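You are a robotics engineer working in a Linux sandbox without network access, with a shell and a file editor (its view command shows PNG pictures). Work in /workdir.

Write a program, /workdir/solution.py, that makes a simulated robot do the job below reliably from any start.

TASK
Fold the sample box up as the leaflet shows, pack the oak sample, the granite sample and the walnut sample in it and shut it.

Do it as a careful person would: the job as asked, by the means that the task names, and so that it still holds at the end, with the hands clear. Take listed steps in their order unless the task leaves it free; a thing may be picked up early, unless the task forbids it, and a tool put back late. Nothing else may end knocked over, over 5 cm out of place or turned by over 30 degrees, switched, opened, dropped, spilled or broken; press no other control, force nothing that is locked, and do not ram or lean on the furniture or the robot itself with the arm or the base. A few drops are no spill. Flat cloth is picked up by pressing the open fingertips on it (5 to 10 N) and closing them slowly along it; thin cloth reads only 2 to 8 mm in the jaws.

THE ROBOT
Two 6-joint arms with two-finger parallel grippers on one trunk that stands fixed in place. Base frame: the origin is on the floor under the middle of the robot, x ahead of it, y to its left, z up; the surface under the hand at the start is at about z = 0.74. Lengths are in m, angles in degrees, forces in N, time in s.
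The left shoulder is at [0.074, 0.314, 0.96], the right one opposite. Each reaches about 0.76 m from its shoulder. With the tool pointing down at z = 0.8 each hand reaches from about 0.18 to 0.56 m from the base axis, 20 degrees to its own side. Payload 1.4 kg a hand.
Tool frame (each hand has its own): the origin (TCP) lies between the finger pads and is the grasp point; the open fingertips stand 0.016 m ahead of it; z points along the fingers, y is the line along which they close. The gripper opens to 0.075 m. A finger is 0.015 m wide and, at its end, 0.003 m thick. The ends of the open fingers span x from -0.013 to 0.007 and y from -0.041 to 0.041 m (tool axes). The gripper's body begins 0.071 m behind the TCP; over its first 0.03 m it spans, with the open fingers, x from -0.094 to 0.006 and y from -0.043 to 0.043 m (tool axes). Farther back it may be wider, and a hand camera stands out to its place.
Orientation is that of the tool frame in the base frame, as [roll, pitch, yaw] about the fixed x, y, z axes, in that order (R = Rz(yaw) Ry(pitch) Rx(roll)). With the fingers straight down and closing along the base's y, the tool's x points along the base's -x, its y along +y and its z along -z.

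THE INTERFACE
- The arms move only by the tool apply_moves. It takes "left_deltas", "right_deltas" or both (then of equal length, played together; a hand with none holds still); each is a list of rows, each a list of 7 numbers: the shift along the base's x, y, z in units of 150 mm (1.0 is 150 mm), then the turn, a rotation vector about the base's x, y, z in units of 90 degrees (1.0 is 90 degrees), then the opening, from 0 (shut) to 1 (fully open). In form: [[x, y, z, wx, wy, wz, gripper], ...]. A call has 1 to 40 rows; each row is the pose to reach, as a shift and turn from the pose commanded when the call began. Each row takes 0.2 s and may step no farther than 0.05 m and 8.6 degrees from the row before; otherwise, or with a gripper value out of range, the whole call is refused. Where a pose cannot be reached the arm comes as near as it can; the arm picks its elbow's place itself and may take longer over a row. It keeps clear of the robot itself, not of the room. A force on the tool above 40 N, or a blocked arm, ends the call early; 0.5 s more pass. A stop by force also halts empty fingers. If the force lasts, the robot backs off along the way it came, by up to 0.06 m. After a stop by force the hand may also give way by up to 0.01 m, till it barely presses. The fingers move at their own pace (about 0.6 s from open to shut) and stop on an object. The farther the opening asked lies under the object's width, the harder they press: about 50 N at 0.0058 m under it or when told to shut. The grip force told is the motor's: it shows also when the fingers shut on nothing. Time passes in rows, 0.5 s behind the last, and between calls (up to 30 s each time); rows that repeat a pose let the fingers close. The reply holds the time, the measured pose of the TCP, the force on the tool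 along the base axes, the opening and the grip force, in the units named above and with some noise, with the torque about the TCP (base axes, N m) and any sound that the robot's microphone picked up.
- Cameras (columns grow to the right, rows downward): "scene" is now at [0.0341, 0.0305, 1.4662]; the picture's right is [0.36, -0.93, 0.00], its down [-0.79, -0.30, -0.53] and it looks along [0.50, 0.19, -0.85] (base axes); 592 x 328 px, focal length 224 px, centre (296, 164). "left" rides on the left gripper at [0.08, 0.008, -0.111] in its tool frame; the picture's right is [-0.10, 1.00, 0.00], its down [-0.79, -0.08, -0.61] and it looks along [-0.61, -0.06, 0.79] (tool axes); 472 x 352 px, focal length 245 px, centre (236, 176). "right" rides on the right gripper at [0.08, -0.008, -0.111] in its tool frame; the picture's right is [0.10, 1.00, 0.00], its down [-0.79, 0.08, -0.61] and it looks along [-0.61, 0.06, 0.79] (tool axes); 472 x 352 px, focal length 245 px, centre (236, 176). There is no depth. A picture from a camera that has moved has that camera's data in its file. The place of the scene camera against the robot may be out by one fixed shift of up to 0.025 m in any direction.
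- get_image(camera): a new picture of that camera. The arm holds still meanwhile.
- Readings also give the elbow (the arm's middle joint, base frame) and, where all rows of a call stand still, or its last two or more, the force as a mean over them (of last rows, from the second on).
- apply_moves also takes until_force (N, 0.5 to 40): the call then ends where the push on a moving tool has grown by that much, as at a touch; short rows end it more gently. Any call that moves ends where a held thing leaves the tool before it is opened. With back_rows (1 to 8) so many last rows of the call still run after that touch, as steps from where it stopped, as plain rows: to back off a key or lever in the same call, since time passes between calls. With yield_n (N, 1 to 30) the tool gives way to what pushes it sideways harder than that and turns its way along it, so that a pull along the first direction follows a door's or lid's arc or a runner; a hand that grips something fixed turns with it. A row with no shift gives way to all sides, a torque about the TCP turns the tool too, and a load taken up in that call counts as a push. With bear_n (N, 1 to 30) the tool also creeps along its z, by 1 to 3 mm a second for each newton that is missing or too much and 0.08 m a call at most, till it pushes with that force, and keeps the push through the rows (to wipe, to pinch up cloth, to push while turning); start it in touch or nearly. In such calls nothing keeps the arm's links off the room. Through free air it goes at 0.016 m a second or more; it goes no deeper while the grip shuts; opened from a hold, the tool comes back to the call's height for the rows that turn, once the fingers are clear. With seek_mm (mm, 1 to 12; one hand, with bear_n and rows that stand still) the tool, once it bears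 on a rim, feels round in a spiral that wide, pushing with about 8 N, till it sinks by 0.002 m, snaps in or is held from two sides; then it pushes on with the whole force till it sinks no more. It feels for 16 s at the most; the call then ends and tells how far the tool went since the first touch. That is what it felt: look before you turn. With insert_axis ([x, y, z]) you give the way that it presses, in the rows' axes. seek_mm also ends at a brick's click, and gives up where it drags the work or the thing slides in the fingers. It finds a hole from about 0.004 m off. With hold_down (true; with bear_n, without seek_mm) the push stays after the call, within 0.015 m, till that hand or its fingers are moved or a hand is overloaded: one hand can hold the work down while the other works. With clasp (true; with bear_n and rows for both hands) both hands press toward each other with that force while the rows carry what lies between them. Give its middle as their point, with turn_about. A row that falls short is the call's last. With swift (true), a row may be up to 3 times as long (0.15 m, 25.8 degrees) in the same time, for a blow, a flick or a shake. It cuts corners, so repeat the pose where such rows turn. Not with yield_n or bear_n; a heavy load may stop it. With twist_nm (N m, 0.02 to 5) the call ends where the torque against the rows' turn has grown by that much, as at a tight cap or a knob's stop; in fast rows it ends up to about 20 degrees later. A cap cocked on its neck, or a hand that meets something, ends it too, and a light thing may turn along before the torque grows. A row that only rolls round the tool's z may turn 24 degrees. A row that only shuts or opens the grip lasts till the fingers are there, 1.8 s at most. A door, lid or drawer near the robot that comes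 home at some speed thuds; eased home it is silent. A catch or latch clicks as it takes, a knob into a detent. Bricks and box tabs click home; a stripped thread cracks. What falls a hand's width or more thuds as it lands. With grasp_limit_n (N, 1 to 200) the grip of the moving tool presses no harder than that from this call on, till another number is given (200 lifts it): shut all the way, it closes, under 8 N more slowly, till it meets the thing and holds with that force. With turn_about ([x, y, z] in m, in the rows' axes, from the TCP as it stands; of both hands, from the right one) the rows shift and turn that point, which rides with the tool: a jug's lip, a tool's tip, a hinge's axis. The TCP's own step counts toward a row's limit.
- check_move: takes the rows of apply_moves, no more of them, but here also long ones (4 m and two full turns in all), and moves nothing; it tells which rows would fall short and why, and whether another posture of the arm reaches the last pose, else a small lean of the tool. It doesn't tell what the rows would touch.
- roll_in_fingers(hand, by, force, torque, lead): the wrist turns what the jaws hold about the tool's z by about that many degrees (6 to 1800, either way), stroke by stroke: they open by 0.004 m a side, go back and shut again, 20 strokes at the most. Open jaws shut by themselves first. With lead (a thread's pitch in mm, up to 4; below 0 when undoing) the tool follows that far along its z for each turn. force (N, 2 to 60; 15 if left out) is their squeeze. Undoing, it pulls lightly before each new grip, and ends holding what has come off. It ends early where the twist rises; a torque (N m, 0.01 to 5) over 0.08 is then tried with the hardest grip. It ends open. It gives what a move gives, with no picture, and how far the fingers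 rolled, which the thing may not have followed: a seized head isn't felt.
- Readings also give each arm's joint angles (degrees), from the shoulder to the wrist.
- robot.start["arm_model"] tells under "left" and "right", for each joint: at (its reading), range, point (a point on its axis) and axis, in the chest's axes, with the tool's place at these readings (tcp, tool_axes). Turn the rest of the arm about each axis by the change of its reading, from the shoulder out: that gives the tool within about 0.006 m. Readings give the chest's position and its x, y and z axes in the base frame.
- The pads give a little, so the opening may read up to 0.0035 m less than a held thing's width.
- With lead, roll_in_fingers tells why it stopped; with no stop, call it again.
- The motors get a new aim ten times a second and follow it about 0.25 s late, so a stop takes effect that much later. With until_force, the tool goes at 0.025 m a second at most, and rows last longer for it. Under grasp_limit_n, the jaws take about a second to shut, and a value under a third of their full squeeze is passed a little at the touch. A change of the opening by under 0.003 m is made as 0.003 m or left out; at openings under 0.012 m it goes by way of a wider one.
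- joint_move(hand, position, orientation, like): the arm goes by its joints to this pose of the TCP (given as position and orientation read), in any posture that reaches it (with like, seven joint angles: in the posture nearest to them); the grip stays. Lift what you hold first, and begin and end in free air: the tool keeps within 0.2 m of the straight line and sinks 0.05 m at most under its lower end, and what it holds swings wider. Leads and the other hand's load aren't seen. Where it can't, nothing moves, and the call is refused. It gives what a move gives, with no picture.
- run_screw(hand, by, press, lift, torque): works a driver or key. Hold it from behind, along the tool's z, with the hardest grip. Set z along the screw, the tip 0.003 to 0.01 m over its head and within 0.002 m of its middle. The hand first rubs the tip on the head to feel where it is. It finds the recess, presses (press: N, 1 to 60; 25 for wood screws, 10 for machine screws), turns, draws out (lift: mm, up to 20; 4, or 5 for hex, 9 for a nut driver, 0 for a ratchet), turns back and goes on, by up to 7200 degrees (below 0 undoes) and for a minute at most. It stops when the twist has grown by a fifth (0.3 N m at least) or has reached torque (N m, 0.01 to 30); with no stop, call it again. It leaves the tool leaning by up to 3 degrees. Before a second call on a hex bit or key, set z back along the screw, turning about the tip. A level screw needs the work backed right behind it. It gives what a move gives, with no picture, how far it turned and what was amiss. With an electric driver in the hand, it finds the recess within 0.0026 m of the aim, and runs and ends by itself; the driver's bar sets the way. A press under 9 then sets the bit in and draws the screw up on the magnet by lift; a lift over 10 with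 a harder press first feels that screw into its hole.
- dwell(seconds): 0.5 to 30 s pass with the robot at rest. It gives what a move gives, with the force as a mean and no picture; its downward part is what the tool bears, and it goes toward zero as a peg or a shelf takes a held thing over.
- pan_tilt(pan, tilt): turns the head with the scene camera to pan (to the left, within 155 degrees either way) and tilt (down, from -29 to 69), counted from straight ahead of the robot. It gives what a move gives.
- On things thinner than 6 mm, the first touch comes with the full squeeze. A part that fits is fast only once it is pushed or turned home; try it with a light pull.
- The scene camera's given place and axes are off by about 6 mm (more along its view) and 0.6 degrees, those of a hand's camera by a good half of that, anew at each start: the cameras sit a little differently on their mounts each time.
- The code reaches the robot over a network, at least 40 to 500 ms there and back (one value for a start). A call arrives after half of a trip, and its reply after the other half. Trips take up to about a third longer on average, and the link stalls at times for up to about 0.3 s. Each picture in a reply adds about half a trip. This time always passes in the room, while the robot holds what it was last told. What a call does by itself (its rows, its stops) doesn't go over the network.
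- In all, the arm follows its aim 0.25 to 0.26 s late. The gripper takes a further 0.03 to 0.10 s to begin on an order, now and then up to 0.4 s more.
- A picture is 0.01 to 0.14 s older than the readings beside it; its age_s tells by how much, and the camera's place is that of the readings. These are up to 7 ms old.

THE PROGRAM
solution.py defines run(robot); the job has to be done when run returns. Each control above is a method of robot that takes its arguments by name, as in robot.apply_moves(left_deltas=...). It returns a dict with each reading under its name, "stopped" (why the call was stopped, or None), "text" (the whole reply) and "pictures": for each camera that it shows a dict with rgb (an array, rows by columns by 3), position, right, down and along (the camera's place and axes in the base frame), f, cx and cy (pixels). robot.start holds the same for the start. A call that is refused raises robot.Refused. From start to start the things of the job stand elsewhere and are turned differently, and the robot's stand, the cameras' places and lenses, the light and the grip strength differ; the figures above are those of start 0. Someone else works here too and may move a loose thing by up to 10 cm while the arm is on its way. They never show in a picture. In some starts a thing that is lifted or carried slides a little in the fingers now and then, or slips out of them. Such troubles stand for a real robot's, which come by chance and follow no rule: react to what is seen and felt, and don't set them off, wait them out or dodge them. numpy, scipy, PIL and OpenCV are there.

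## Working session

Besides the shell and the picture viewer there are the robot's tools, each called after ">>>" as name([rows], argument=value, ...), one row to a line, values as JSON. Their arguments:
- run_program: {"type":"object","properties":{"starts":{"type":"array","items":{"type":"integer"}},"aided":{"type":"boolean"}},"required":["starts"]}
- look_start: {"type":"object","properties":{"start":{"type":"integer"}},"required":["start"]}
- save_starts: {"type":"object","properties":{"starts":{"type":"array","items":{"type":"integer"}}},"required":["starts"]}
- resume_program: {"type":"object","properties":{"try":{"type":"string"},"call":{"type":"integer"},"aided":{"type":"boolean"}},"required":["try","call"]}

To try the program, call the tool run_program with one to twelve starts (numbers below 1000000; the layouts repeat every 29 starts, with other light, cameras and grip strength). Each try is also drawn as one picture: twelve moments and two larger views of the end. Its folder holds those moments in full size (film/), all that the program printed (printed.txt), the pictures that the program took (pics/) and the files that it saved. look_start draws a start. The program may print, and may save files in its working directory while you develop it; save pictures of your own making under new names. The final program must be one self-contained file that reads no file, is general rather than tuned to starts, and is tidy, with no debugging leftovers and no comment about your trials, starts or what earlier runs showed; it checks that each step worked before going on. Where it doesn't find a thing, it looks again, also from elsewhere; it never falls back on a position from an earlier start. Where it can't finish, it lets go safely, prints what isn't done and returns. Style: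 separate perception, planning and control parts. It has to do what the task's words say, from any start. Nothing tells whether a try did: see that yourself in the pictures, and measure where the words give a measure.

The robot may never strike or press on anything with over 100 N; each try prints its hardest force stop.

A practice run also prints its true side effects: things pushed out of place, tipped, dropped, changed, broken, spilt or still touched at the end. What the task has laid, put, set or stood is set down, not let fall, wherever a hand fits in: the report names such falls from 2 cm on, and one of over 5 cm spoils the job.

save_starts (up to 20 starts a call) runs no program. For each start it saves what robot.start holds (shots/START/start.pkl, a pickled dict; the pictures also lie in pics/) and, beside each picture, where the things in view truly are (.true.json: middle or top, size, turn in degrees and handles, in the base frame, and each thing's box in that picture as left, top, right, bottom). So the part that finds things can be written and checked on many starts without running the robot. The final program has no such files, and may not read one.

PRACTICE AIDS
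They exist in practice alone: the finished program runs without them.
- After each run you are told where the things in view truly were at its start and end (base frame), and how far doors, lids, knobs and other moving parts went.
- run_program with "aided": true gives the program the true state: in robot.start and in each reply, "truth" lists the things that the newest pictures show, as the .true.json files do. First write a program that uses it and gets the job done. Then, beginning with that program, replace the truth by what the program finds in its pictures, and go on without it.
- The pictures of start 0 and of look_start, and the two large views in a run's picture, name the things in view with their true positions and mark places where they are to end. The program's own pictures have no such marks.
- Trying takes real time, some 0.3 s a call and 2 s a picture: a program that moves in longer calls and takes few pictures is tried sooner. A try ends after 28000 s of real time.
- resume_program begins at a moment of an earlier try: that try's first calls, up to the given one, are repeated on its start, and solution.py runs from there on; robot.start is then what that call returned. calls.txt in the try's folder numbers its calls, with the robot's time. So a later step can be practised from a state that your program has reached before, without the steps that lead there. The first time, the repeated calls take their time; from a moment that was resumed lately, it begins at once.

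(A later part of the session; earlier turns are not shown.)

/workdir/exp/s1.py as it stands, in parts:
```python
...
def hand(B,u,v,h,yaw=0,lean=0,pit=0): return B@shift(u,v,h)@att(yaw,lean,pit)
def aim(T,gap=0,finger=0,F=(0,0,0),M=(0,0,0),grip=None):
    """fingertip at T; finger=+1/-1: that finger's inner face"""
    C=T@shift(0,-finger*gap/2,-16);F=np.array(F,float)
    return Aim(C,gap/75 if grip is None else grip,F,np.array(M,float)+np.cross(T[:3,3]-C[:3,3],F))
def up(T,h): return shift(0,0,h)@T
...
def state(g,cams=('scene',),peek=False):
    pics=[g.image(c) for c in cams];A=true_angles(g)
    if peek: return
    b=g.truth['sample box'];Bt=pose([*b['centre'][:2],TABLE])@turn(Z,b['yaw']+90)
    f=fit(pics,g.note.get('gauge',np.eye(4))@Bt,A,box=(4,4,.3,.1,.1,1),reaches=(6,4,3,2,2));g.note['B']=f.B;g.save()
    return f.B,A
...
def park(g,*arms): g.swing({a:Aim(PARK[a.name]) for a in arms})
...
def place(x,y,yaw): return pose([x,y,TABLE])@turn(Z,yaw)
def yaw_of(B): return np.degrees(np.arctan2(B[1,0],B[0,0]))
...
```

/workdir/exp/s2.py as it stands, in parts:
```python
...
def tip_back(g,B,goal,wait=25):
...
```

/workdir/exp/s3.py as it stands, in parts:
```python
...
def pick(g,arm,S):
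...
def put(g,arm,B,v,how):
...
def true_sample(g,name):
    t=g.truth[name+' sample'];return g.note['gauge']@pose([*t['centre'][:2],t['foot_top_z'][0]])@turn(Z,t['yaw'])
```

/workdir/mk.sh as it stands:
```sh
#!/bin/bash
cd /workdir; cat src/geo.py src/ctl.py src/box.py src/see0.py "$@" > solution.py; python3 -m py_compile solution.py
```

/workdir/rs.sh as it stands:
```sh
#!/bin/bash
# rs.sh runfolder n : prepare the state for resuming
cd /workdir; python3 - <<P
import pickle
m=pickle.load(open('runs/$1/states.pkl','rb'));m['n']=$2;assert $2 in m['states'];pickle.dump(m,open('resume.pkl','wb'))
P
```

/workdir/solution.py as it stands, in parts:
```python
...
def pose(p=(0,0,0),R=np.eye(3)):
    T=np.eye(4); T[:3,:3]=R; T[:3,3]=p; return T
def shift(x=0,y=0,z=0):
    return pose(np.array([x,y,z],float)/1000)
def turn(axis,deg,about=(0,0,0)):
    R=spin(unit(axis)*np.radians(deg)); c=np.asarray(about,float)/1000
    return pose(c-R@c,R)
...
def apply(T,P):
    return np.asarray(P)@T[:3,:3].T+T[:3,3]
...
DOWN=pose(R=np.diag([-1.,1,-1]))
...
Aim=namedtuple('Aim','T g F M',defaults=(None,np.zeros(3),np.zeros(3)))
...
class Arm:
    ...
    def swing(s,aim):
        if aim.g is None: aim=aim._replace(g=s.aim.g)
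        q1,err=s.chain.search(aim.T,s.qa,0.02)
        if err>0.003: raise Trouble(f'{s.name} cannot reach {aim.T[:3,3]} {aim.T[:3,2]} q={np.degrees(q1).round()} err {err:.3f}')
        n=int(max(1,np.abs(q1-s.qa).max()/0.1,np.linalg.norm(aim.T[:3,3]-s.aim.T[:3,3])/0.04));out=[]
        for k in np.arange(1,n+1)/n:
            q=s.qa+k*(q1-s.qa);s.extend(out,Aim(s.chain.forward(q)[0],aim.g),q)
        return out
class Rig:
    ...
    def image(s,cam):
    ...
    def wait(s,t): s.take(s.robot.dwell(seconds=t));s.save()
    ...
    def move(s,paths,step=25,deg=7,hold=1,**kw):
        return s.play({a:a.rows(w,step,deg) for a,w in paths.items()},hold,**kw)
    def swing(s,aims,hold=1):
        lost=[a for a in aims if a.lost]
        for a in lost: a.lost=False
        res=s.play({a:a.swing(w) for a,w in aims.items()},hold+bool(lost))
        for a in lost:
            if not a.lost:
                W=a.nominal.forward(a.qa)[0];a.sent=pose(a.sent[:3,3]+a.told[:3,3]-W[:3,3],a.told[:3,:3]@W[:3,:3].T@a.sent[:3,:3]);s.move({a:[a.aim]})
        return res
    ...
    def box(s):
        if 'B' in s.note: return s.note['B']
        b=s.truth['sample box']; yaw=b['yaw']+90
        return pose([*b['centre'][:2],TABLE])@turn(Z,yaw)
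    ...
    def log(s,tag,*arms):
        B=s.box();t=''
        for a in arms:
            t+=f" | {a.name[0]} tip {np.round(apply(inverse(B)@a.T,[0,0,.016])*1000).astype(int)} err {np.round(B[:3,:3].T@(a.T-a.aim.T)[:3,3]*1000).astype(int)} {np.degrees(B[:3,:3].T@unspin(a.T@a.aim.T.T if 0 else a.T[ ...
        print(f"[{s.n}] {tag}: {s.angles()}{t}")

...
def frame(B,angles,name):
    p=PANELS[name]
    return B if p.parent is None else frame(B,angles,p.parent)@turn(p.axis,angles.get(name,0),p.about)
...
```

```bash
cd /workdir; cat exp/s2.py exp/s3.py exp/s4.py exp/r.py; cat exp/k0.py exp/k3.py exp/lay.py; cat mont.py; ls runs | tail -5; cat runs/062_start2/printed.txt | tail -30
```

```text
def crease(B,k,along=0):
    """frame on the table under a crease: y toward the flap, z up"""
    p=PANELS[k];x=np.array(p.axis,float);y=np.cross(Z,x)
    r=max((np.array(p.outline)-p.about[:2])@y[:2])
    return B@pose((np.array(p.about)*[1,1,0]+along*np.abs(x))/1000,np.c_[x,y,Z]),r
def jaw_gap(r,xi,a,lam):
    c,s=np.cos(np.radians(a)),np.sin(np.radians(a));e=np.array([np.cos(np.radians(lam)),np.sin(np.radians(lam))])
    rho=np.linspace(0,r,200)[:,None];P=rho*[c,s]+[1.5*s+xi,-1.5-1.5*c-2.5*e[1]]
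    on=P@[-e[1],e[0]]>=0;on[-1]=True
    return (P@e)[on].max()
def jaw(C,flip,xi,lam,gap,N=0,push=0,M=0,dz=0,pit=0):
    T=C@shift(0,-xi-2.5,3+dz)@turn(X,lam)@turn(Z,90-90*flip)@turn(Y,-pit)@DOWN@shift(-7*np.sign(pit),2.5*flip,0)
    return aim(T,gap,-flip,F=-N*Z-push*C[:3,1],M=M*C[:3,0])
def jaw_pass(g,C,r,flip,a0,top,N=28,pit=0,wait=0,squeeze=18):
    R=g.R;f=np.interp;xi=min(70-r*np.cos(np.radians(a0)),r+5);J=lambda *a,**k:jaw(C,flip,xi,*a,pit=pit,**k)
    depth=np.clip(r*np.sin(np.radians(a0))-2.5,0,14)
    def lean(a):
        a=min(a,125);c,s=np.cos(np.radians(a)),np.sin(np.radians(a));O=np.array([xi+r*c+1.5*s,r*s-1.5-1.5*c])
        return min(np.degrees(np.arctan2(O[1],O[0])-np.arcsin(depth/np.linalg.norm(O))),32)
    def P(a,lead,k=1,M=0):
        gap=jaw_gap(r,xi,a,lean(a))
        return J(lean(a),gap-min(lead,2.5)*(a>100),N*k*f(lean(a),[10,30],[1,.82]),f(a,[100,160],[5,2.5])*k,M)._replace(g=np.clip((gap-lead)/75,0,1))
    l0=lean(a0);M0=-.3*(a0<10)
    g.swing({R:J(l0,75,dz=50)});g.settle(R)
    g.move({R:[J(l0,75,dz=8),J(l0,75),J(l0,75,N,M=M0)]},step=12);g.log('landed',R)
    g.move({R:[J(l0,72,N,M=M0)._replace(g=x/75) for x in (70,65)]+[P(a0,12,M=M0)]},hold=4,grasp_limit_n=squeeze);g.log(f'squeezed {R.gf}',R)
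    angles=np.linspace(a0,top,int((top-a0)/4.5)+1)[1:];early=[a for a in angles if a-lean(a)<62];late=angles[len(early):]
    if early: g.move({R:[P(a,12,M=f(a,[0,15,70],[0,.2,0])) for a in early]},hold=2);state(g,peek=1);g.log(f'lifted {early[-1]:.0f} {R.gf}',R)
    if len(late): g.move({R:[P(a,f(a,[late[0],late[0]+25],[12,2.5])) for a in late]},hold=4,grasp_limit_n=200);state(g,peek=1);g.log(f'closed {R.gf}',R)
    if wait: g.wait(wait);state(g,peek=1);g.log('waited',R)
    rest=top*.5;l1=lean(rest)
    g.move({R:[P(a,0,k) for a,k in zip(np.linspace(top,rest,9)[1:],np.linspace(.9,.4,8))]+[J(l1,75,8),J(l1,75),J(l1,75,dz=55)]},grasp_limit_n=200);R.bias=np.zeros(6)
def fold_flap(g,B,k,along,flip,tops,view):
    a=0
    for top in tops:
        C,r=crease(B,k,along);jaw_pass(g,C,r,flip,a,top,wait=25*(top>172));B,A=survey(g,hand(B,*view));g.log('pass');a=A[k]
        if a<top*.35: raise Trouble('flap')
    return B,A
def wall_grip(s,u,z,pit,cam):
    """on a side wall; pit: body toward the front; cam=-1: camera toward the front"""
    return shift(u,s*101.5,z)@turn(Y,-pit)@turn(Z,90+90*cam)@DOWN
def tipped(B,a): return B@turn(Y,a,(76.5,0,1.5))
def tip_back(g,B,goal,wait=25):
    R=g.R;G=wall_grip(-1,-10,16,35,-1);f=np.interp
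    for d0,d1 in sorted(((a,b) for a in (0,5,10,15,20) for b in (0,10,20,30,40)),key=lambda d:2*d[0]+d[1]):
        B0=B@turn(Z,-d0,(-10,-101.5,0))
        P=lambda a,k=1:aim(tipped(B0@turn(Z,(d0+d1)*a/90,(76.5,0,0)),a)@G,0,F=-3*k*Z,M=.3*k*B0[:3,1]*min(a/20,1))
        way=[P(a) for a in range(0,93,4)]
        back=[P(a,f(a,[45,90],[0,1])) for a in range(88,11,-4)]
        over=[aim(up(tipped(goal,6)@G,12)),aim(goal@G,0,F=-2*Z)]
        if feasible(R,[aim(up(B0@G,70))]+way+back+over): break
    else: raise Trouble('no reach to tip')
    print(d0,d1)
    g.swing({R:aim(up(B0@G,70),40)});g.move({R:[aim(B0@G,40)]});g.move({R:[aim(B0@G,x) for x in (30,20,10,0)]},hold=4);state(g,peek=1);g.log('took',R)
    g.move({R:way},hold=2);state(g,peek=1);g.log('tipped',R)
    g.wait(wait)
    g.move({R:back});state(g,peek=1);g.log('back',R)
    g.move({R:over},step=15,hold=2);state(g,peek=1);g.log('there',R)
    g.move({R:[aim(goal@G,30)]},hold=3);g.move({R:[aim(up(goal@G@shift(0,0,-30),50),30)]})
    g.note['B']=goal
import itertools
def wrap(a): return (a+180)%360-180
def bearing(arm,p): return np.degrees(np.arctan2(*(p[:2]-arm.chain.point[0][:2])[::-1]))
def within(arm,T,slack=0):
    """quick test: is the wrist inside the arm's sphere"""
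    w=apply(T,[-.044,0,-.24])-arm.chain.point[0]
    return np.hypot(np.hypot(*w[:2])-.02,w[2]-.041)<.512-slack
HAND=np.array([(x,y,z) for x,ys,z in ((97,(-29,29),-114),(111,(-29,29),-132),(12,(-55,55),-87),(-94,(-55,55),-87)) for y in ys])/1000
def grasps(arm,S):
    az=bearing(arm,S[:3,3]);y0=yaw_of(S)+90;y0+=180*(abs(wrap(az-y0))>90);side=np.sign(wrap(az-y0));out=[]
    for b,p,l,off in itertools.product((0,8,15,22,30),(0,10,20,27,34,40,45),(0,5,10),(0,10,20)):
        G=pose(S[:3,3])@turn(Z,y0)@shift(-off,0,2+25*np.sin(np.radians(l))/np.cos(np.radians(b))+7*np.sin(np.radians(p)))@att(side*b,side*l,p)
        if within(arm,aim(G).T,.004) and apply(G,HAND)[:,2].min()>TABLE+(.034 if b<20 else .02):
            out.append((b/8+(abs(p-20)/20)**2+(l/6)**2+(off/14)**2,G,(b,p,l,off)))
    return sorted(out,key=lambda o:o[0])
def pick(g,arm,S):
    for cost,G,how in grasps(arm,S):
        over=pose(.025*unit((arm.chain.point[0]-G[:3,3])*[1,1,0]))@up(G,60)
        if feasible(arm,[aim(over),aim(up(G,25)),aim(G)]): break
    else: raise Trouble('no grasp')
    print(arm.name,how)
    g.swing({arm:aim(up(over,60),75)});g.move({arm:[aim(over,75),aim(up(G,28),75)]});g.settle(arm);g.image(arm.name)
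    g.move({arm:[aim(G,75)]},step=8,hold=2);g.image(arm.name);g.log('down',arm)
    g.move({arm:[aim(G,x) for x in (70,65,60,55,50,45,40,0)]},hold=3,grasp_limit_n=200);g.image(arm.name);g.log('shut',arm)
    g.move({arm:[aim(up(G,15),0),aim(over,0)]},step=12);g.image(arm.name);g.log('up',arm);arm.bias=np.zeros(6)
    return how
def drops(arm,B,v,how):
    b,p0,l0,off=how;out=[]
    for yaw,p,l,u in itertools.product((0,180),(0,10,20,25,30,35),(-10,-5,0,5,10),(-12,0,12,24)):
        G=B@shift(u,v,3)@turn(Z,yaw)@shift(-off,0,2+25*np.sin(np.radians(l0))+7*np.sin(np.radians(p0)))@att(0,l,p)
        P=apply(inverse(B)@G,HAND)*1000
        if within(arm,aim(G).T,.004) and (P[:,2]>np.where(P[:,0]>70,(P[:,0]-76)*.87+6,np.where(P[:,0]>-90,55,10))).all():
            out.append((((p-p0)/12)**2+(l/6)**2+((u-12)/15)**2,G,(yaw,p,l,u)))
    return sorted(out,key=lambda o:o[0])
def put(g,arm,B,v,how):
    for cost,G,w in drops(arm,B,v,how):
        over=pose(.02*unit((arm.chain.point[0]-G[:3,3])*[1,1,0]))@up(G,120)
        if feasible(arm,[aim(over),aim(up(G,60)),aim(G)]): break
    else: raise Trouble('no drop')
    print(arm.name,w)
    A=arm.aim.T;g.move({arm:[Aim(pose(.03*unit((arm.chain.point[0]-A[:3,3])*[1,1,0]))@up(A,60))]})
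    g.swing({arm:aim(over,0)});g.move({arm:[aim(up(G,65),0)]});g.settle(arm);g.image(arm.name);g.log('over',arm)
    g.move({arm:[aim(up(G,15),0)]},step=10)
    g.move({arm:[aim(G,0),aim(G,0,F=-4*Z)]},step=5,hold=2,grasp_limit_n=20);g.image(arm.name);g.log('set',arm)
    g.move({arm:[aim(G,0),aim(G,58)]},hold=4,grasp_limit_n=200)
    g.move({arm:[aim(up(G,60),58),aim(over,58)]},step=15);g.image(arm.name);arm.bias=np.zeros(6)
def true_sample(g,name):
    t=g.truth[name+' sample'];return g.note['gauge']@pose([*t['centre'][:2],t['foot_top_z'][0]])@turn(Z,t['yaw'])
def lid_point(b,l,rho,v=0,off=0): return apply(frame(np.eye(4),{'back':b,'lid':l},'lid'),np.array([125.4+rho,v,-off])/1000)
def pointing(p,az,e,flip): return pose(p)@turn(Z,az)@turn(Y,e-90)@turn(Z,90*flip)@DOWN
def shut(g,B,b0):
    L,R=g.L,g.R;f=np.interp;az=yaw_of(B)-168
    stop=hand(B,-82,0,36,yaw_of(B)*0-90,35,0)
    g.swing({R:aim(up(stop@shift(0,0,-30),40),0)});g.move({R:[aim(stop@shift(0,0,-12),0),aim(stop,0)]},step=10);g.log('stop',R)
    def P(b,l,off=3,N=1.4,rho=None):
        n=frame(B,{'back':b,'lid':l},'lid')[:3,2]
        return aim(pointing(apply(B,lid_point(b,l,rho or f(b+l,[40,110],[126,116]),0,off)),az,f(b+l,[40,90,180],[20,25,48]),1),0,F=N*n)
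    under=P(b0,0,22,0)
    g.swing({L:Aim(up(under.T@shift(0,0,-70),30),0)});g.move({L:[Aim(under.T@shift(0,0,-50),0),under]});g.log('under',L)
    for part in ([P(b,(b-b0)/4,N=(b-b0)/30) for b in np.linspace(b0,82,10)],[P(82,l) for l in (15,20,25,30)],[P(82,l) for l in (35,40,45,50)],[P(84,l,N=2) for l in (55,60,65,70)],[P(88,l,N=2.5) for l in (74,78,82)],[P(90,l,N=3) for l in (86,90)],[P(90,90,N=9)]):
        g.move({L:part},step=8,hold=2);state(g,peek=1);g.log('push',L)
    g.move({L:[P(90,90,N=0),P(90,90,40,0)]},step=10);g.move({R:[rise(R,80)]});state(g,peek=1);g.log('free')
    park(g,L,R);g.wait(20);state(g,peek=1);g.log('later')
def run(robot):
    g=Rig(robot);L,R=g.L,g.R;B=g.box()
    shut(g,B,40)
exec(open('/workdir/solution.py').read())
_st=pickle.load(open('/workdir/shots/2/start.pkl','rb'))
R=Arm('right',_st);L=Arm('left',_st)
def reach(arm,a):
    q,e=arm.chain.search(a.T if hasattr(a,'g') else a,None,0.05);return e<.002,np.degrees(q).round()
exec(open('/workdir/exp/k0.py').read())
import json,glob,itertools,collections
def things(n):
    T={}
    for f in glob.glob(f'/workdir/shots/{n}/pics/*.true.json'):
        for t in json.load(open(f))['things']: T[t['name']]=t
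    return T
import json,glob,numpy as np
LAY={}
for n in range(29):
    T={}
    for f in glob.glob(f'/workdir/shots/{n}/**/*.true.json',recursive=True):
        j=json.load(open(f));j=j if isinstance(j,list) else j.get('things',j)
        for t in j: T[t['name']]=t
    sh=[t for k,t in T.items() if 'shirt' in k];S=[T[k+' sample'] for k in ('oak','granite','walnut') if k+' sample' in T]
    c=T['granite sample']['centre'];a=np.radians((T['granite sample']['yaw']+90)%180-90);d=np.array([-np.sin(a),np.cos(a)])
    end=np.array(c[:2])-.15*d;b=T['sample box']
    LAY[n]=dict(shirt=sh[0]['centre'] if sh else None,end=end,mid=c[:2],box=b['centre'][:2],yaw=b['yaw']+90,byaw=np.degrees(a))
if __name__=='__main__':
    for n,l in LAY.items(): print(n,'shirt',l['shirt'] and l['shirt'][:2],'board end',l['end'].round(2),round(l['byaw']),'box',np.round(l['box'],2),l['yaw'])
import sys,cv2,numpy as np
def mont(files,out,cols,scale=1.0,label=True):
    ims=[]
    for f in files:
        im=cv2.imread(f) if isinstance(f,str) else f
        im=cv2.resize(im,None,fx=scale,fy=scale,interpolation=cv2.INTER_CUBIC if scale>=1 else cv2.INTER_AREA)
        if label and isinstance(f,str): cv2.putText(im,f[-32:],(3,14),0,0.45,(0,255,255),1)
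        ims.append(im)
    h=max(i.shape[0] for i in ims);w=max(i.shape[1] for i in ims)
    rows=(len(ims)+cols-1)//cols
    M=np.zeros((rows*h,cols*w,3),np.uint8)
    for k,i in enumerate(ims):
        M[k//cols*h:k//cols*h+i.shape[0],k%cols*w:k%cols*w+i.shape[1]]=i
    cv2.imwrite(out,M)
if __name__=='__main__':
    mont(sys.argv[4:],sys.argv[1],int(sys.argv[2]),float(sys.argv[3]))
058_start2
059_start2
060_start2
061_start2
062_start2
[395] stop: box [0.341, -0.206, 0.741] 92.0 t0 IW=86 WT=93 FW=89 RS=90 LS=91 BW=40 RBE=88 LBE=88 RLW=92 LLW=92 | r tip [-80   1  35] err [ 2  1 -1] [0 0 0] F [-2 -1  0] w0
[397] under: box [0.341, -0.206, 0.741] 92.0 t0 LF=103 | l tip [227   0  95] err [ 2  0 -1] [1 0 0] F [2 1 3] w0
[399] push: box [0.341, -0.206, 0.741] 92.0 t0 BW=85 L=5 | l tip [ 81   1 169] err [-1  1  0] [0 0 0] F [5 3 1] w0
[401] push: box [0.341, -0.206, 0.741] 92.0 t0 BW=90 L=15 | l tip [ 47   1 156] err [ 2  1 -3] [1 0 0] F [6 3 1] w0
[403] push: box [0.341, -0.206, 0.741] 92.0 t0 L=36 | l tip [ 10   1 138] err [ 1  1 -1] [1 0 0] F [6 3 1] w0
[405] push: box [0.341, -0.206, 0.741] 92.0 t0 L=61 | l tip [-20   2 103] err [ 0  2 -2] [0 0 0] F [7 4 2] w0
[407] push: box [0.341, -0.206, 0.741] 92.0 t0 L=81 | l tip [-31   2  67] err [ 4  2 -7] [ 1 -1  0] F [6 3 2] w0
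[409] push: box [0.341, -0.206, 0.741] 92.0 t0 L=93 | l tip [-32   2  46] err [ 7  2 -9] [ 0 -2  0] F [6 3 3] w0
[411] push: box [0.341, -0.206, 0.741] 92.0 t0  | l tip [-31   4  43] err [  8   3 -11] [ 1 -2  0] F [3 0 9] w0
[414] free: box [0.341, -0.206, 0.741] 92.0 t0 BW=86 L=78
[417] later: box [0.341, -0.206, 0.741] 92.0 t0 BW=52 L=53
```

View /workdir/start0/pics/000_scene.png

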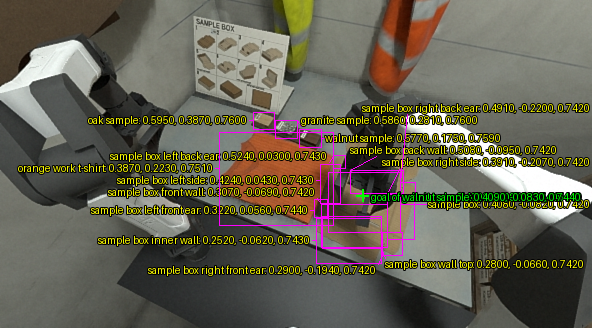

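```bash
cd /workdir; ls runs/062_start2 runs/062_start2/film; python3 - <<'P'
import pickle
f=pickle.load(open('runs/062_start2/film.pkl','rb'))
for e in f:
    t={x['name']:x for x in e['truth']}
    print(e['n'],e['cam'],{k[11:]:round(x['now'],1) for k,x in t.items() if 'now' in x})
for x in f[-3]['truth']:
    print(x)
P
```

```text
runs/062_start2:
calls.txt
film
film.pkl
film.png
pics
printed.txt
solution.py
states.pkl

runs/062_start2/film:
00_781s.png
01_823s.png
02_868s.png
03_909s.png
04_912s.png
05_915s.png
06_917s.png
07_920s.png
08_921s.png
09_927s.png
10_953s.png
11_953s.png
399 scene {'wall top': 93.2, 'front wall': 89.4, 'inner wall': 86.0, 'lid flap': 103.2, 'lid': 4.9, 'left lid wing': 92.4, 'right lid wing': 91.9, 'left side': 90.7, 'right side': 89.5, 'back wall': 85.3}
401 scene {'wall top': 93.1, 'front wall': 89.4, 'inner wall': 86.0, 'lid flap': 103.2, 'lid': 15.0, 'left lid wing': 92.4, 'right lid wing': 91.9, 'left side': 90.7, 'right side': 89.5, 'back wall': 90.5}
403 scene {'wall top': 93.1, 'front wall': 89.4, 'inner wall': 86.0, 'lid': 36.2, 'lid flap': 103.2, 'left lid wing': 92.4, 'right lid wing': 91.9, 'back wall': 90.5, 'left side': 90.7, 'right side': 89.5}
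405 scene {'wall top': 93.1, 'front wall': 89.4, 'lid': 61.3, 'lid flap': 103.2, 'left lid wing': 92.4, 'right lid wing': 91.9, 'back wall': 90.5, 'left side': 90.7, 'right side': 89.5}
407 scene {'wall top': 93.1, 'front wall': 89.4, 'lid flap': 103.2, 'lid': 81.3, 'left lid wing': 92.4, 'right lid wing': 91.9, 'back wall': 90.5, 'left side': 90.7, 'right side': 89.5}
409 scene {'wall top': 93.1, 'front wall': 89.4, 'lid': 92.7, 'inner wall': 86.0, 'lid flap': 103.4, 'back wall': 90.5, 'left side': 90.7, 'right lid wing': 91.9, 'right side': 89.5}
411 scene {'wall top': 93.1, 'front wall': 89.4, 'lid': 92.7, 'inner wall': 86.0, 'lid flap': 103.5, 'back wall': 90.5, 'left side': 90.7, 'right lid wing': 91.9, 'right side': 89.5}
414 scene {'lid flap': 103.3, 'lid': 77.6, 'wall top': 93.1, 'front wall': 89.4, 'left lid wing': 92.3, 'right lid wing': 91.8, 'left side': 90.7, 'back wall': 85.8, 'right side': 89.6}
417 scene {'wall top': 93.1, 'front wall': 89.4, 'inner wall': 86.0, 'lid flap': 103.3, 'left side': 90.7, 'left lid wing': 92.3, 'lid': 52.9, 'right side': 89.6, 'right lid wing': 91.7, 'back wall': 51.7}
{'name': 'sample box', 'centre': [0.341, -0.206, 0.741], 'size': [0.203, 0.153, 0.003], 'yaw': 2.0, 'tilt': 0, 'foot_top_z': [0.74, 0.743]}
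{'name': 'oak sample', 'centre': [0.279, -0.209, 0.752], 'size': [0.05, 0.075, 0.019], 'yaw': -177.0, 'tilt': 0, 'foot_top_z': [0.743, 0.762]}
{'name': 'sample box inside', 'top': [0.341, -0.205, 0.743], 'size': [0.176, 0.116], 'yaw': 2.0}
{'name': 'granite sample', 'centre': [0.336, -0.212, 0.752], 'size': [0.05, 0.075, 0.019], 'yaw': -177.0, 'tilt': 0, 'foot_top_z': [0.743, 0.762]}
{'name': 'walnut sample', 'centre': [0.396, -0.183, 0.752], 'size': [0.05, 0.075, 0.019], 'yaw': -177.0, 'tilt': 0, 'foot_top_z': [0.743, 0.762]}
{'name': 'sample box wall top', 'centre': [0.343, -0.28, 0.79], 'moves': 'turns', 'axis': [-1.0, -0.04, 0.0], 'pivot': [0.343, -0.283, 0.79], 'now': 93.1, 'shut_open': [90.0, 0.0]}
{'name': 'sample box front wall', 'centre': [0.343, -0.283, 0.766], 'moves': 'turns', 'axis': [-1.0, -0.04, 0.0], 'pivot': [0.343, -0.283, 0.741], 'now': 89.4, 'shut_open': [90.0, 0.0]}
{'name': 'sample box lid', 'centre': [0.34, -0.202, 0.787], 'moves': 'turns', 'axis': [1.0, 0.04, 0.0], 'pivot': [0.338, -0.13, 0.79], 'now': 92.7, 'shut_open': [90.0, 0.0]}
{'name': 'sample box inner wall', 'centre': [0.343, -0.276, 0.766], 'handles': [[0.343, -0.276, 0.75]], 'moves': 'turns', 'axis': [-1.0, -0.04, 0.0], 'pivot': [0.343, -0.277, 0.79], 'now': 86.0, 'shut_open': [90.0, 0.0]}
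{'name': 'sample box lid flap', 'centre': [0.343, -0.267, 0.763], 'handles': [[0.343, -0.264, 0.751]], 'moves': 'turns', 'axis': [1.0, 0.04, 0.0], 'pivot': [0.343, -0.273, 0.783], 'now': 103.5, 'shut_open': [90.0, 0.0]}
{'name': 'sample box back wall', 'centre': [0.338, -0.13, 0.766], 'moves': 'turns', 'axis': [1.0, 0.04, 0.0], 'pivot': [0.338, -0.13, 0.741], 'now': 90.5, 'shut_open': [90.0, 0.0]}
{'name': 'sample box left side', 'centre': [0.239, -0.21, 0.766], 'moves': 'turns', 'axis': [-0.04, 1.0, 0.0], 'pivot': [0.239, -0.21, 0.741], 'now': 90.7, 'shut_open': [90.0, 0.0]}
{'name': 'sample box right lid wing', 'centre': [0.437, -0.2, 0.768], 'handles': [[0.437, -0.211, 0.753]], 'moves': 'turns', 'axis': [-0.04, 1.0, 0.06], 'pivot': [0.437, -0.198, 0.787], 'now': 91.9, 'shut_open': [90.0, 0.0]}
{'name': 'sample box right side', 'centre': [0.442, -0.203, 0.766], 'moves': 'turns', 'axis': [0.04, -1.0, 0.0], 'pivot': [0.442, -0.203, 0.741], 'now': 89.5, 'shut_open': [90.0, 0.0]}
{'name': 'orange work t-shirt', 'centre': [0.437, 0.072, 0.751], 'corners': [[0.3, -0.085, 0.766], [0.574, -0.087, 0.747], [0.578, 0.237, 0.753], [0.295, 0.235, 0.75]], 'top_z': 0.773, 'own_corners': [[0.392, 0.23, 0.749], [0.483, 0.23, 0.75], [0.537, 0.128, 0.75], [0.336, 0.128, 0.75]], 'lies_open': 0.28, 'neck': [0.437, 0.256, 0.742]}
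{'name': 'sample board', 'centre': [0.661, 0.029, 0.744], 'size': [0.07, 0.3, 0.009], 'yaw': -178.0, 'tilt': 0, 'foot_top_z': [0.74, 0.749]}
```

```bash
cd /workdir; grep -n "def run" -A8 runs/060_start2/solution.py | tail -12; cat > exp/s4.py <<'E'
def lid_point(b,l,rho,v=0,off=0): return apply(frame(np.eye(4),{'back':b,'lid':l},'lid'),np.array([125.4+rho,v,-off])/1000)
def pointing(p,az,e,flip): return pose(p)@turn(Z,az)@turn(Y,e-90)@turn(Z,90*flip)@DOWN
def shut(g,B,b0):
    L,R=g.L,g.R;f=np.interp;az=yaw_of(B)-168;u=B[:3,0]
    H=lambda x,z,lean:hand(B,x,0,z,-90,lean,0)
    stop=H(-82,36,35)
    g.swing({R:aim(up(stop@shift(0,0,-30),40),0)});g.move({R:[aim(stop@shift(0,0,-12),0),aim(stop,0)]},step=10);g.log('stop',R)
    def P(b,l,off=3,N=1.4,rho=None):
        n=frame(B,{'back':b,'lid':l},'lid')[:3,2]
        return aim(pointing(apply(B,lid_point(b,l,rho or f(b+l,[40,110],[120,100]),0,off)),az,f(b+l,[40,90,160],[20,25,48]),1),0,F=N*n)
    under=P(b0,0,22,0)
    g.swing({L:Aim(up(under.T@shift(0,0,-70),30),0)});g.move({L:[Aim(under.T@shift(0,0,-50),0),under]});g.log('under',L)
    way=[P(b,(b-b0)/4,N=(b-b0)/30) for b in np.linspace(b0,82,10)]+[P(f(l,[50,68],[82,88]),l,N=f(l,[50,68],[1.4,2.5])) for l in range(13,69,5)]
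    g.move({L:way},step=10,hold=2);state(g,peek=1);g.log('push',L)
    g.move({R:[aim(H(-108,45,35),0),aim(H(-108,56,14),0)]},step=10);state(g,('scene','right'),peek=1);g.log('ready',R)
    for xs in ((-98,-92,-86),(-82,-78,-74),(-71,-68,-65)):
        g.move({R:[aim(H(x,56,14),0,F=f(x,[-94,-84,-66],[0,4,6])*(u+.4*Z)) for x in xs],L:[P(88,68,N=f(x,[-94,-84],[2.5,5])) for x in xs]},step=10,hold=2);state(g,peek=1);g.log('tuck',R,L)
    g.image('right')
    g.move({L:[P(90,l,N=8) for l in (72,75,78,81)],R:[aim(H(-65,56,14),0,F=6*(u+.4*Z))]},step=10,hold=2);state(g,('scene','right'),peek=1);g.log('in',R,L)
    g.move({R:[aim(H(-80,58,14),0),aim(H(-105,75,20),0)]},step=10);state(g,('scene','right'),peek=1);g.log('away',L)
    g.move({L:[P(90,l,N=10) for l in (84,87,90)]+[P(90,90,N=14)]},step=10,hold=3);state(g,peek=1);g.log('home',L)
    g.move({L:[P(90,90,N=0),P(90,90,40,0)]},step=10);state(g,peek=1);g.log('free')
    park(g,L,R);g.wait(30);state(g,peek=1);g.log('later')
E
cat > exp/r.py <<'E'
def run(robot):
    g=Rig(robot);L,R=g.L,g.R;B=g.box()
    tip_back(g,B,place(.35,-.205,90),wait=1);park(g,R);B,A=state(g);g.log('placed')
    shut(g,B,A['back'])
E
./mk.sh exp/s1.py exp/s2.py exp/s3.py exp/s4.py exp/r.py; ./rs.sh 059_start2 296
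```

```text
438-    g=Rig(robot);L,R=g.L,g.R
439-    B=begin(g)
440-    drag(g,B,np.array([.41,-.31]),10);park(g,R)
441-    B,A=state(g);B1,A=survey(g,hand(B,-40,0,170));print('scene vs hand',offset(inverse(B)@B1).round(1));B=B1;park(g,R)
442-    g.log('there');B=calib(g,L,B,.7)
443-    crease_left(g,B)
444-def fork_side(g,B,s,a,r=25):
445-    R=g.R;G=side_grip(B,s,a,r,hand_angle=max(a,35))
--
637:def run(robot):
638-    g=Rig(robot);L,R=g.L,g.R;B=g.box()
639-    tip_back(g,B,place(.35,-.205,90));park(g,R);state(g);g.log('end')
```

>>> resume_program(try="059_start2", call=296, aided=true)

```text
start 2: the program ran to its end; ended at 787 s after 46 calls; force stops 1, the hardest at 44 N; side effects: none; picture: runs/063_start2/film.png
truly, at the start (base frame, m): sample box middle [0.454, -0.297, 0.741], turned -126.0 degrees; oak sample middle [0.657, 0.135, 0.758], turned -178.0 degrees; sample box inside top [0.456, -0.298, 0.743], turned -126.0 degrees; granite sample middle [0.661, 0.029, 0.758], turned -178.0 degrees; walnut sample middle [0.665, -0.077, 0.758], turned -178.0 degrees; orange work t-shirt middle [0.437, 0.073, 0.751], its own corners (two of the hem, then the upper outer ends) [[0.392, 0.23, 0.749], [0.484, 0.23, 0.75], [0.537, 0.128, 0.75], [0.336, 0.128, 0.75]], the middle of its top edge [0.437, 0.256, 0.742], 28% lying open; sample box inner wall middle [0.328, -0.204, 0.741], turned to -0.0 degrees (shut 90.0, open 0.0); sample box wall top middle [0.35, -0.22, 0.741], turned to -0.0 degrees (shut 90.0, open 0.0); sample box front wall middle [0.373, -0.236, 0.741], turned to -0.0 degrees (shut 90.0, open 0.0); sample box right front ear middle [0.297, -0.337, 0.741], turned to -0.0 degrees (shut 90.0, open 0.0); sample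 box left front ear middle [0.447, -0.134, 0.741], turned to -0.0 degrees (shut 90.0, open 0.0); sample box right side middle [0.379, -0.398, 0.741], turned to 0.0 degrees (shut 90.0, open 0.0); sample box left side middle [0.529, -0.195, 0.741], turned to 0.0 degrees (shut 90.0, open 0.0); sample box back wall middle [0.536, -0.357, 0.741], turned to -0.0 degrees (shut 90.0, open 0.0); sample box right back ear middle [0.461, -0.458, 0.741], turned to 0.0 degrees (shut 90.0, open 0.0); sample box left back ear middle [0.61, -0.255, 0.741], turned to 0.0 degrees (shut 90.0, open 0.0)
truly, at the end (base frame, m): sample box middle [0.358, -0.37, 0.742], turned 7.0 degrees; oak sample middle [0.657, 0.135, 0.758], turned -178.0 degrees; sample box inside top [0.358, -0.368, 0.743], turned 7.0 degrees; granite sample middle [0.661, 0.029, 0.758], turned -178.0 degrees; walnut sample middle [0.665, -0.077, 0.758], turned -178.0 degrees; sample box wall top middle [0.367, -0.443, 0.79], turned to 93.0 degrees (shut 90.0, open 0.0); sample box left side middle [0.258, -0.382, 0.766], turned to 91.4 degrees (shut 90.0, open 0.0); sample box front wall middle [0.367, -0.446, 0.766], turned to 89.4 degrees (shut 90.0, open 0.0); sample box inner wall middle [0.366, -0.439, 0.766], turned to 86.2 degrees (shut 90.0, open 0.0); sample box left lid wing middle [0.244, -0.231, 0.842], turned to 92.3 degrees (shut 90.0, open 0.0); sample box left back ear middle [0.276, -0.305, 0.765], turned to 89.0 degrees (shut 90.0, open 0.0); sample box lid middle [0.339, -0.209, 0.827], turned to 0.4 degrees (shut 90.0, open 0.0); sample box back wall middle [0.347, -0.276, 0.759], turned to 44.6 degrees (shut 90.0, open 0.0); sample box lid flap middle [0.333, -0.165, 0.896], turned to 63.3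 degrees (shut 90.0, open 0.0); sample box right side middle [0.458, -0.358, 0.766], turned to 90.8 degrees (shut 90.0, open 0.0); sample box right back ear middle [0.422, -0.288, 0.766], turned to 88.6 degrees (shut 90.0, open 0.0)
truly, parts that move: sample box inner wall turns from 90 (shut) to 0 (open) degrees: -0 at the start, -0 to 86.2 on the way, 86.2 at the end; sample box wall top turns from 90 (shut) to 0 (open) degrees: -0 at the start, -0 to 93.3 on the way, 93 at the end; sample box front wall turns from 90 (shut) to 0 (open) degrees: -0 at the start, -0 to 90.6 on the way, 89.4 at the end; sample box right front ear turns from 90 (shut) to 0 (open) degrees: -0 at the start, -0 to -0 on the way, -0 at the end; sample box left front ear turns from 90 (shut) to 0 (open) degrees: -0 at the start, -0 to -0 on the way, -0 at the end; sample box right side turns from 90 (shut) to 0 (open) degrees: 0 at the start, 0 to 91.1 on the way, 90.8 at the end; sample box left side turns from 90 (shut) to 0 (open) degrees: 0 at the start, 0 to 91.5 on the way, 91.4 at the end; sample box back wall turns from 90 (shut) to 0 (open) degrees: -0 at the start, -0.2 to 91.3 on the way, 44.6 at the end
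x [0.352, -0.413, 0.742] 82.0 t0 IW=86 WT=93 FW=89 RS=91 LS=92 RBE=88 LBE=88 RLW=92 LLW=92 | r tip [  -9 -100   15] err [ 1  2 -2] [0 0 1] F [1 0 1] w2
[302] tipped: box [0.366, -0.334, 0.82] 91.0 t93 BW=90 RBE=90 LBE=90 L=3 LF=63 | r tip [ 108 -119   92] err [-2 -1  4] [0 1 0] F [-5  5  5] w2
[305] back: box [0.357, -0.411, 0.758] 83.0 t12 BW=36 RBE=88 LBE=88 L=-0 | r tip [  -3 -105   33] err [ 0 -1 -1] [0 0 0] F [3 5 1] w2
[307] there: box [0.343, -0.208, 0.744] 91.0 t1  | r tip [ 211 -100   15] err [ 1  1 -1] [0 0 1] F [0 3 4] w2
[311] placed: box [0.344, -0.208, 0.741] 91.0 t0 
[313] stop: box [0.344, -0.208, 0.741] 91.0 t0  | r tip [-82   1  36] err [ 0  1 -1] [0 0 0] F [-1 -2  1] w0
[315] under: box [0.344, -0.208, 0.741] 91.0 t0  | l tip [226   1  81] err [-1  1 -1] [0 0 0] F [2 1 3] w0
[317] push: box [0.353, -0.233, 0.803] 91.0 t54 FW=90 BW=91 RBE=98 L=-8 LF=92 | l tip [-22  -6 149] err [-9 -7 52] [-1  7 -2] F [15  5 12] w0
[320] ready: box [0.349, -0.264, 0.756] 96.0 t2 RBE=100 LBE=100 L=0 | r tip [-138  -14   52] err [-28 -13  -4] [-4  6  1] F [-10  -7  -3] w0
[322] tuck: box [0.348, -0.252, 0.749] 100.0 t6  | r tip [-118  -17   55] err [-30 -16  -1] [-4  7  0] F [-13  -5  -1] w0 | l tip [32 11 49] err [ 41  10 -44] [  4 -11   1] F [12  3  5] w0
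[324] tuck: box [0.348, -0.249, 0.75] 102.0 t6 RBE=104 LBE=104 L=1 | r tip [-114  -19   56] err [-38 -18   0] [-4  8  0] F [-17  -2   0] w0 | l tip [35 12 49] err [ 43  11 -44] [  5 -11   1] F [13  3  6] w0
[326] tuck: box [0.349, -0.246, 0.751] 103.0 t7 RBE=111 LBE=111 | r tip [-109  -21   58] err [-42 -20   2] [-5  9  0] F [-18  -5   1] w0 | l tip [37 13 49] err [ 46  12 -44] [  5 -12   1] F [12  2  7] w0
[330] in: box [0.348, -0.246, 0.751] 102.0 t7 RBE=112 LBE=112 L=4 | r tip [-109  -20   58] err [-42 -19   2] [-5 10  0] F [-18  -5   1] w0 | l tip [37 15 46] err [ 56  13 -23] [  7 -12   1] F [23  6 19] w0
[333] away: box [0.347, -0.271, 0.757] 98.0 t12 RBE=111 LBE=111 L=2 | l tip [18 11 45] err [ 37  10 -24] [ 5 -8  1] F [13  4 13] w0
  says: ['the left forearm leant on something, up to 22 N', 'stopped in row 7 (left hand): the force on the tool passed its limit at 44 N (the readings are from after the stop); the commanded pose is now the measured one']
[335] home: box [0.345, -0.27, 0.742] 97.0 t0 FW=89 BW=78 RBE=89 LBE=89 L=5 | l tip [18  8 19] err [0 0 0] [0 0 0] F [15  4 21] w0
[337] free: box [0.355, -0.365, 0.748] 99.0 t5 BW=54 L=1 LF=63
[342] later: box [0.358, -0.37, 0.742] 97.0 t0 BW=45 L=0
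```

View /workdir/runs/063_start2/film.png

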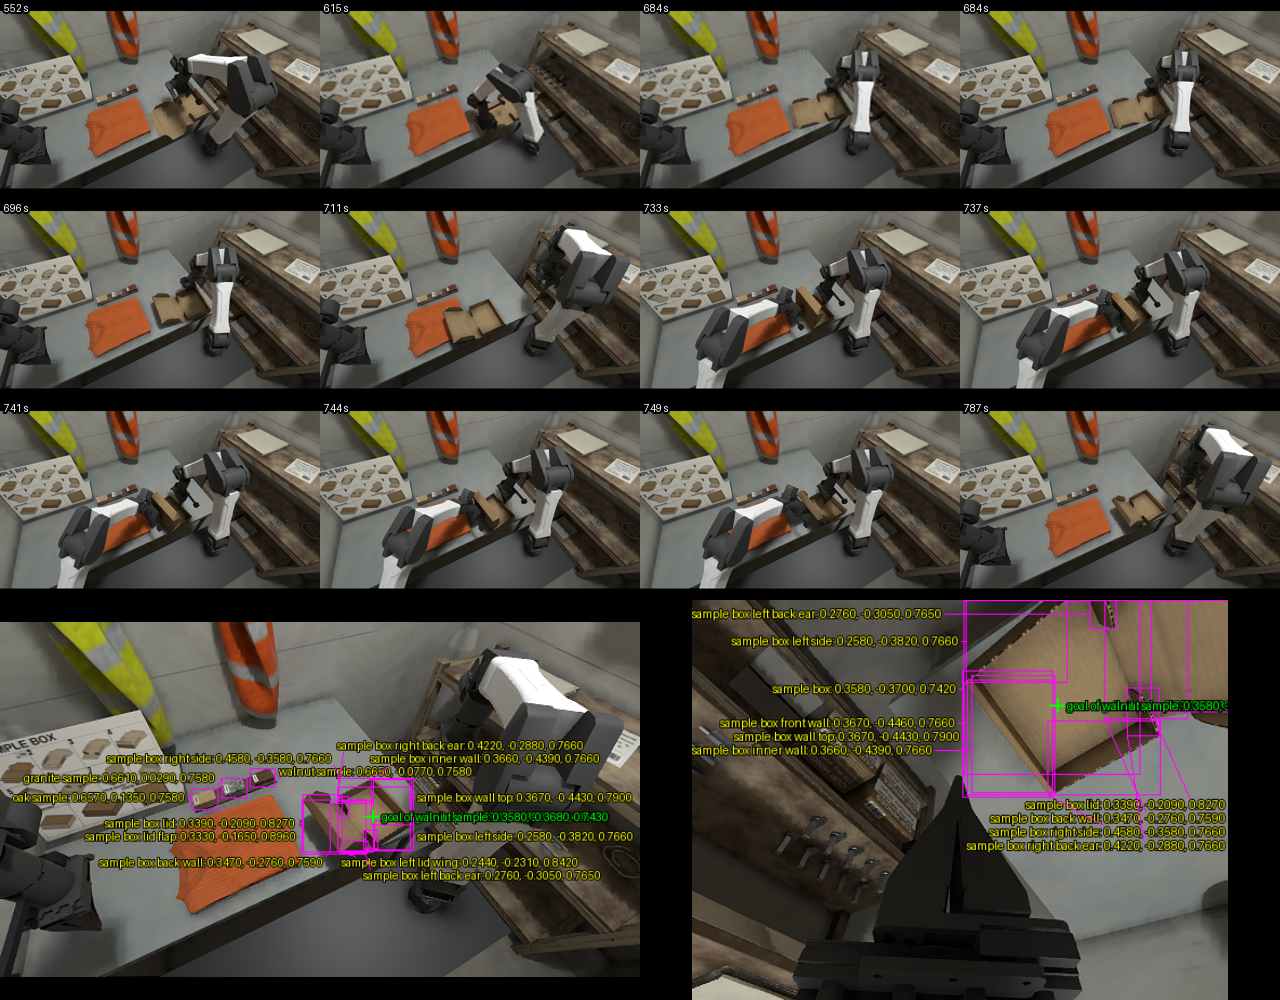

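```bash
cd /workdir; tail -14 runs/061_start2/solution.py
```

```text
    print(arm.name,w)
    A=arm.aim.T;g.move({arm:[Aim(pose(.03*unit((arm.chain.point[0]-A[:3,3])*[1,1,0]))@up(A,60))]})
    g.swing({arm:aim(over,0)});g.move({arm:[aim(up(G,65),0)]});g.settle(arm);g.image(arm.name);g.log('over',arm)
    g.move({arm:[aim(up(G,15),0)]},step=10)
    g.move({arm:[aim(G,0),aim(G,0,F=-4*Z)]},step=5,hold=2,grasp_limit_n=20);g.image(arm.name);g.log('set',arm)
    g.move({arm:[aim(G,0),aim(G,58)]},hold=4,grasp_limit_n=200)
    g.move({arm:[aim(up(G,60),58),aim(over,58)]},step=15);g.image(arm.name);arm.bias=np.zeros(6)
def true_sample(g,name):
    t=g.truth[name+' sample'];return g.note['gauge']@pose([*t['centre'][:2],t['foot_top_z'][0]])@turn(Z,t['yaw'])
def run(robot):
    g=Rig(robot);L,R=g.L,g.R;B=g.box()
    for name,arm,v in (('oak',L,57),('granite',L,0),('walnut',R,-57)):
        how=pick(g,arm,true_sample(g,name));t=g.truth[name+' sample'];print(t['centre'],t['yaw'],t['tilt'],np.round(yaw_of(arm.T)))
        put(g,arm,B,v,how);park(g,arm);B,A=state(g);t=g.truth[name+' sample'];print(apply(inverse(B),t['centre']),t['yaw'],t['tilt']);g.log(name)
```

```bash
cd /workdir; cat > exp/r.py <<'E'
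def run(robot):
    g=Rig(robot);L,R=g.L,g.R;B=g.box()
    park(g,R);B,A=state(g)
    for name,arm,v in (('oak',L,57),('granite',L,0),('walnut',R,-57)):
        how=pick(g,arm,true_sample(g,name))
        put(g,arm,B,v,how);park(g,arm);B,A=state(g);g.log(name)
    shut(g,B,A['back'])
E
sed -i 's/stop=H(-82,36,35)/stop=H(-82,42,35)/' exp/s4.py
./mk.sh exp/s1.py exp/s2.py exp/s3.py exp/s4.py exp/r.py; ./rs.sh 063_start2 311
```

```text
(no output)
```

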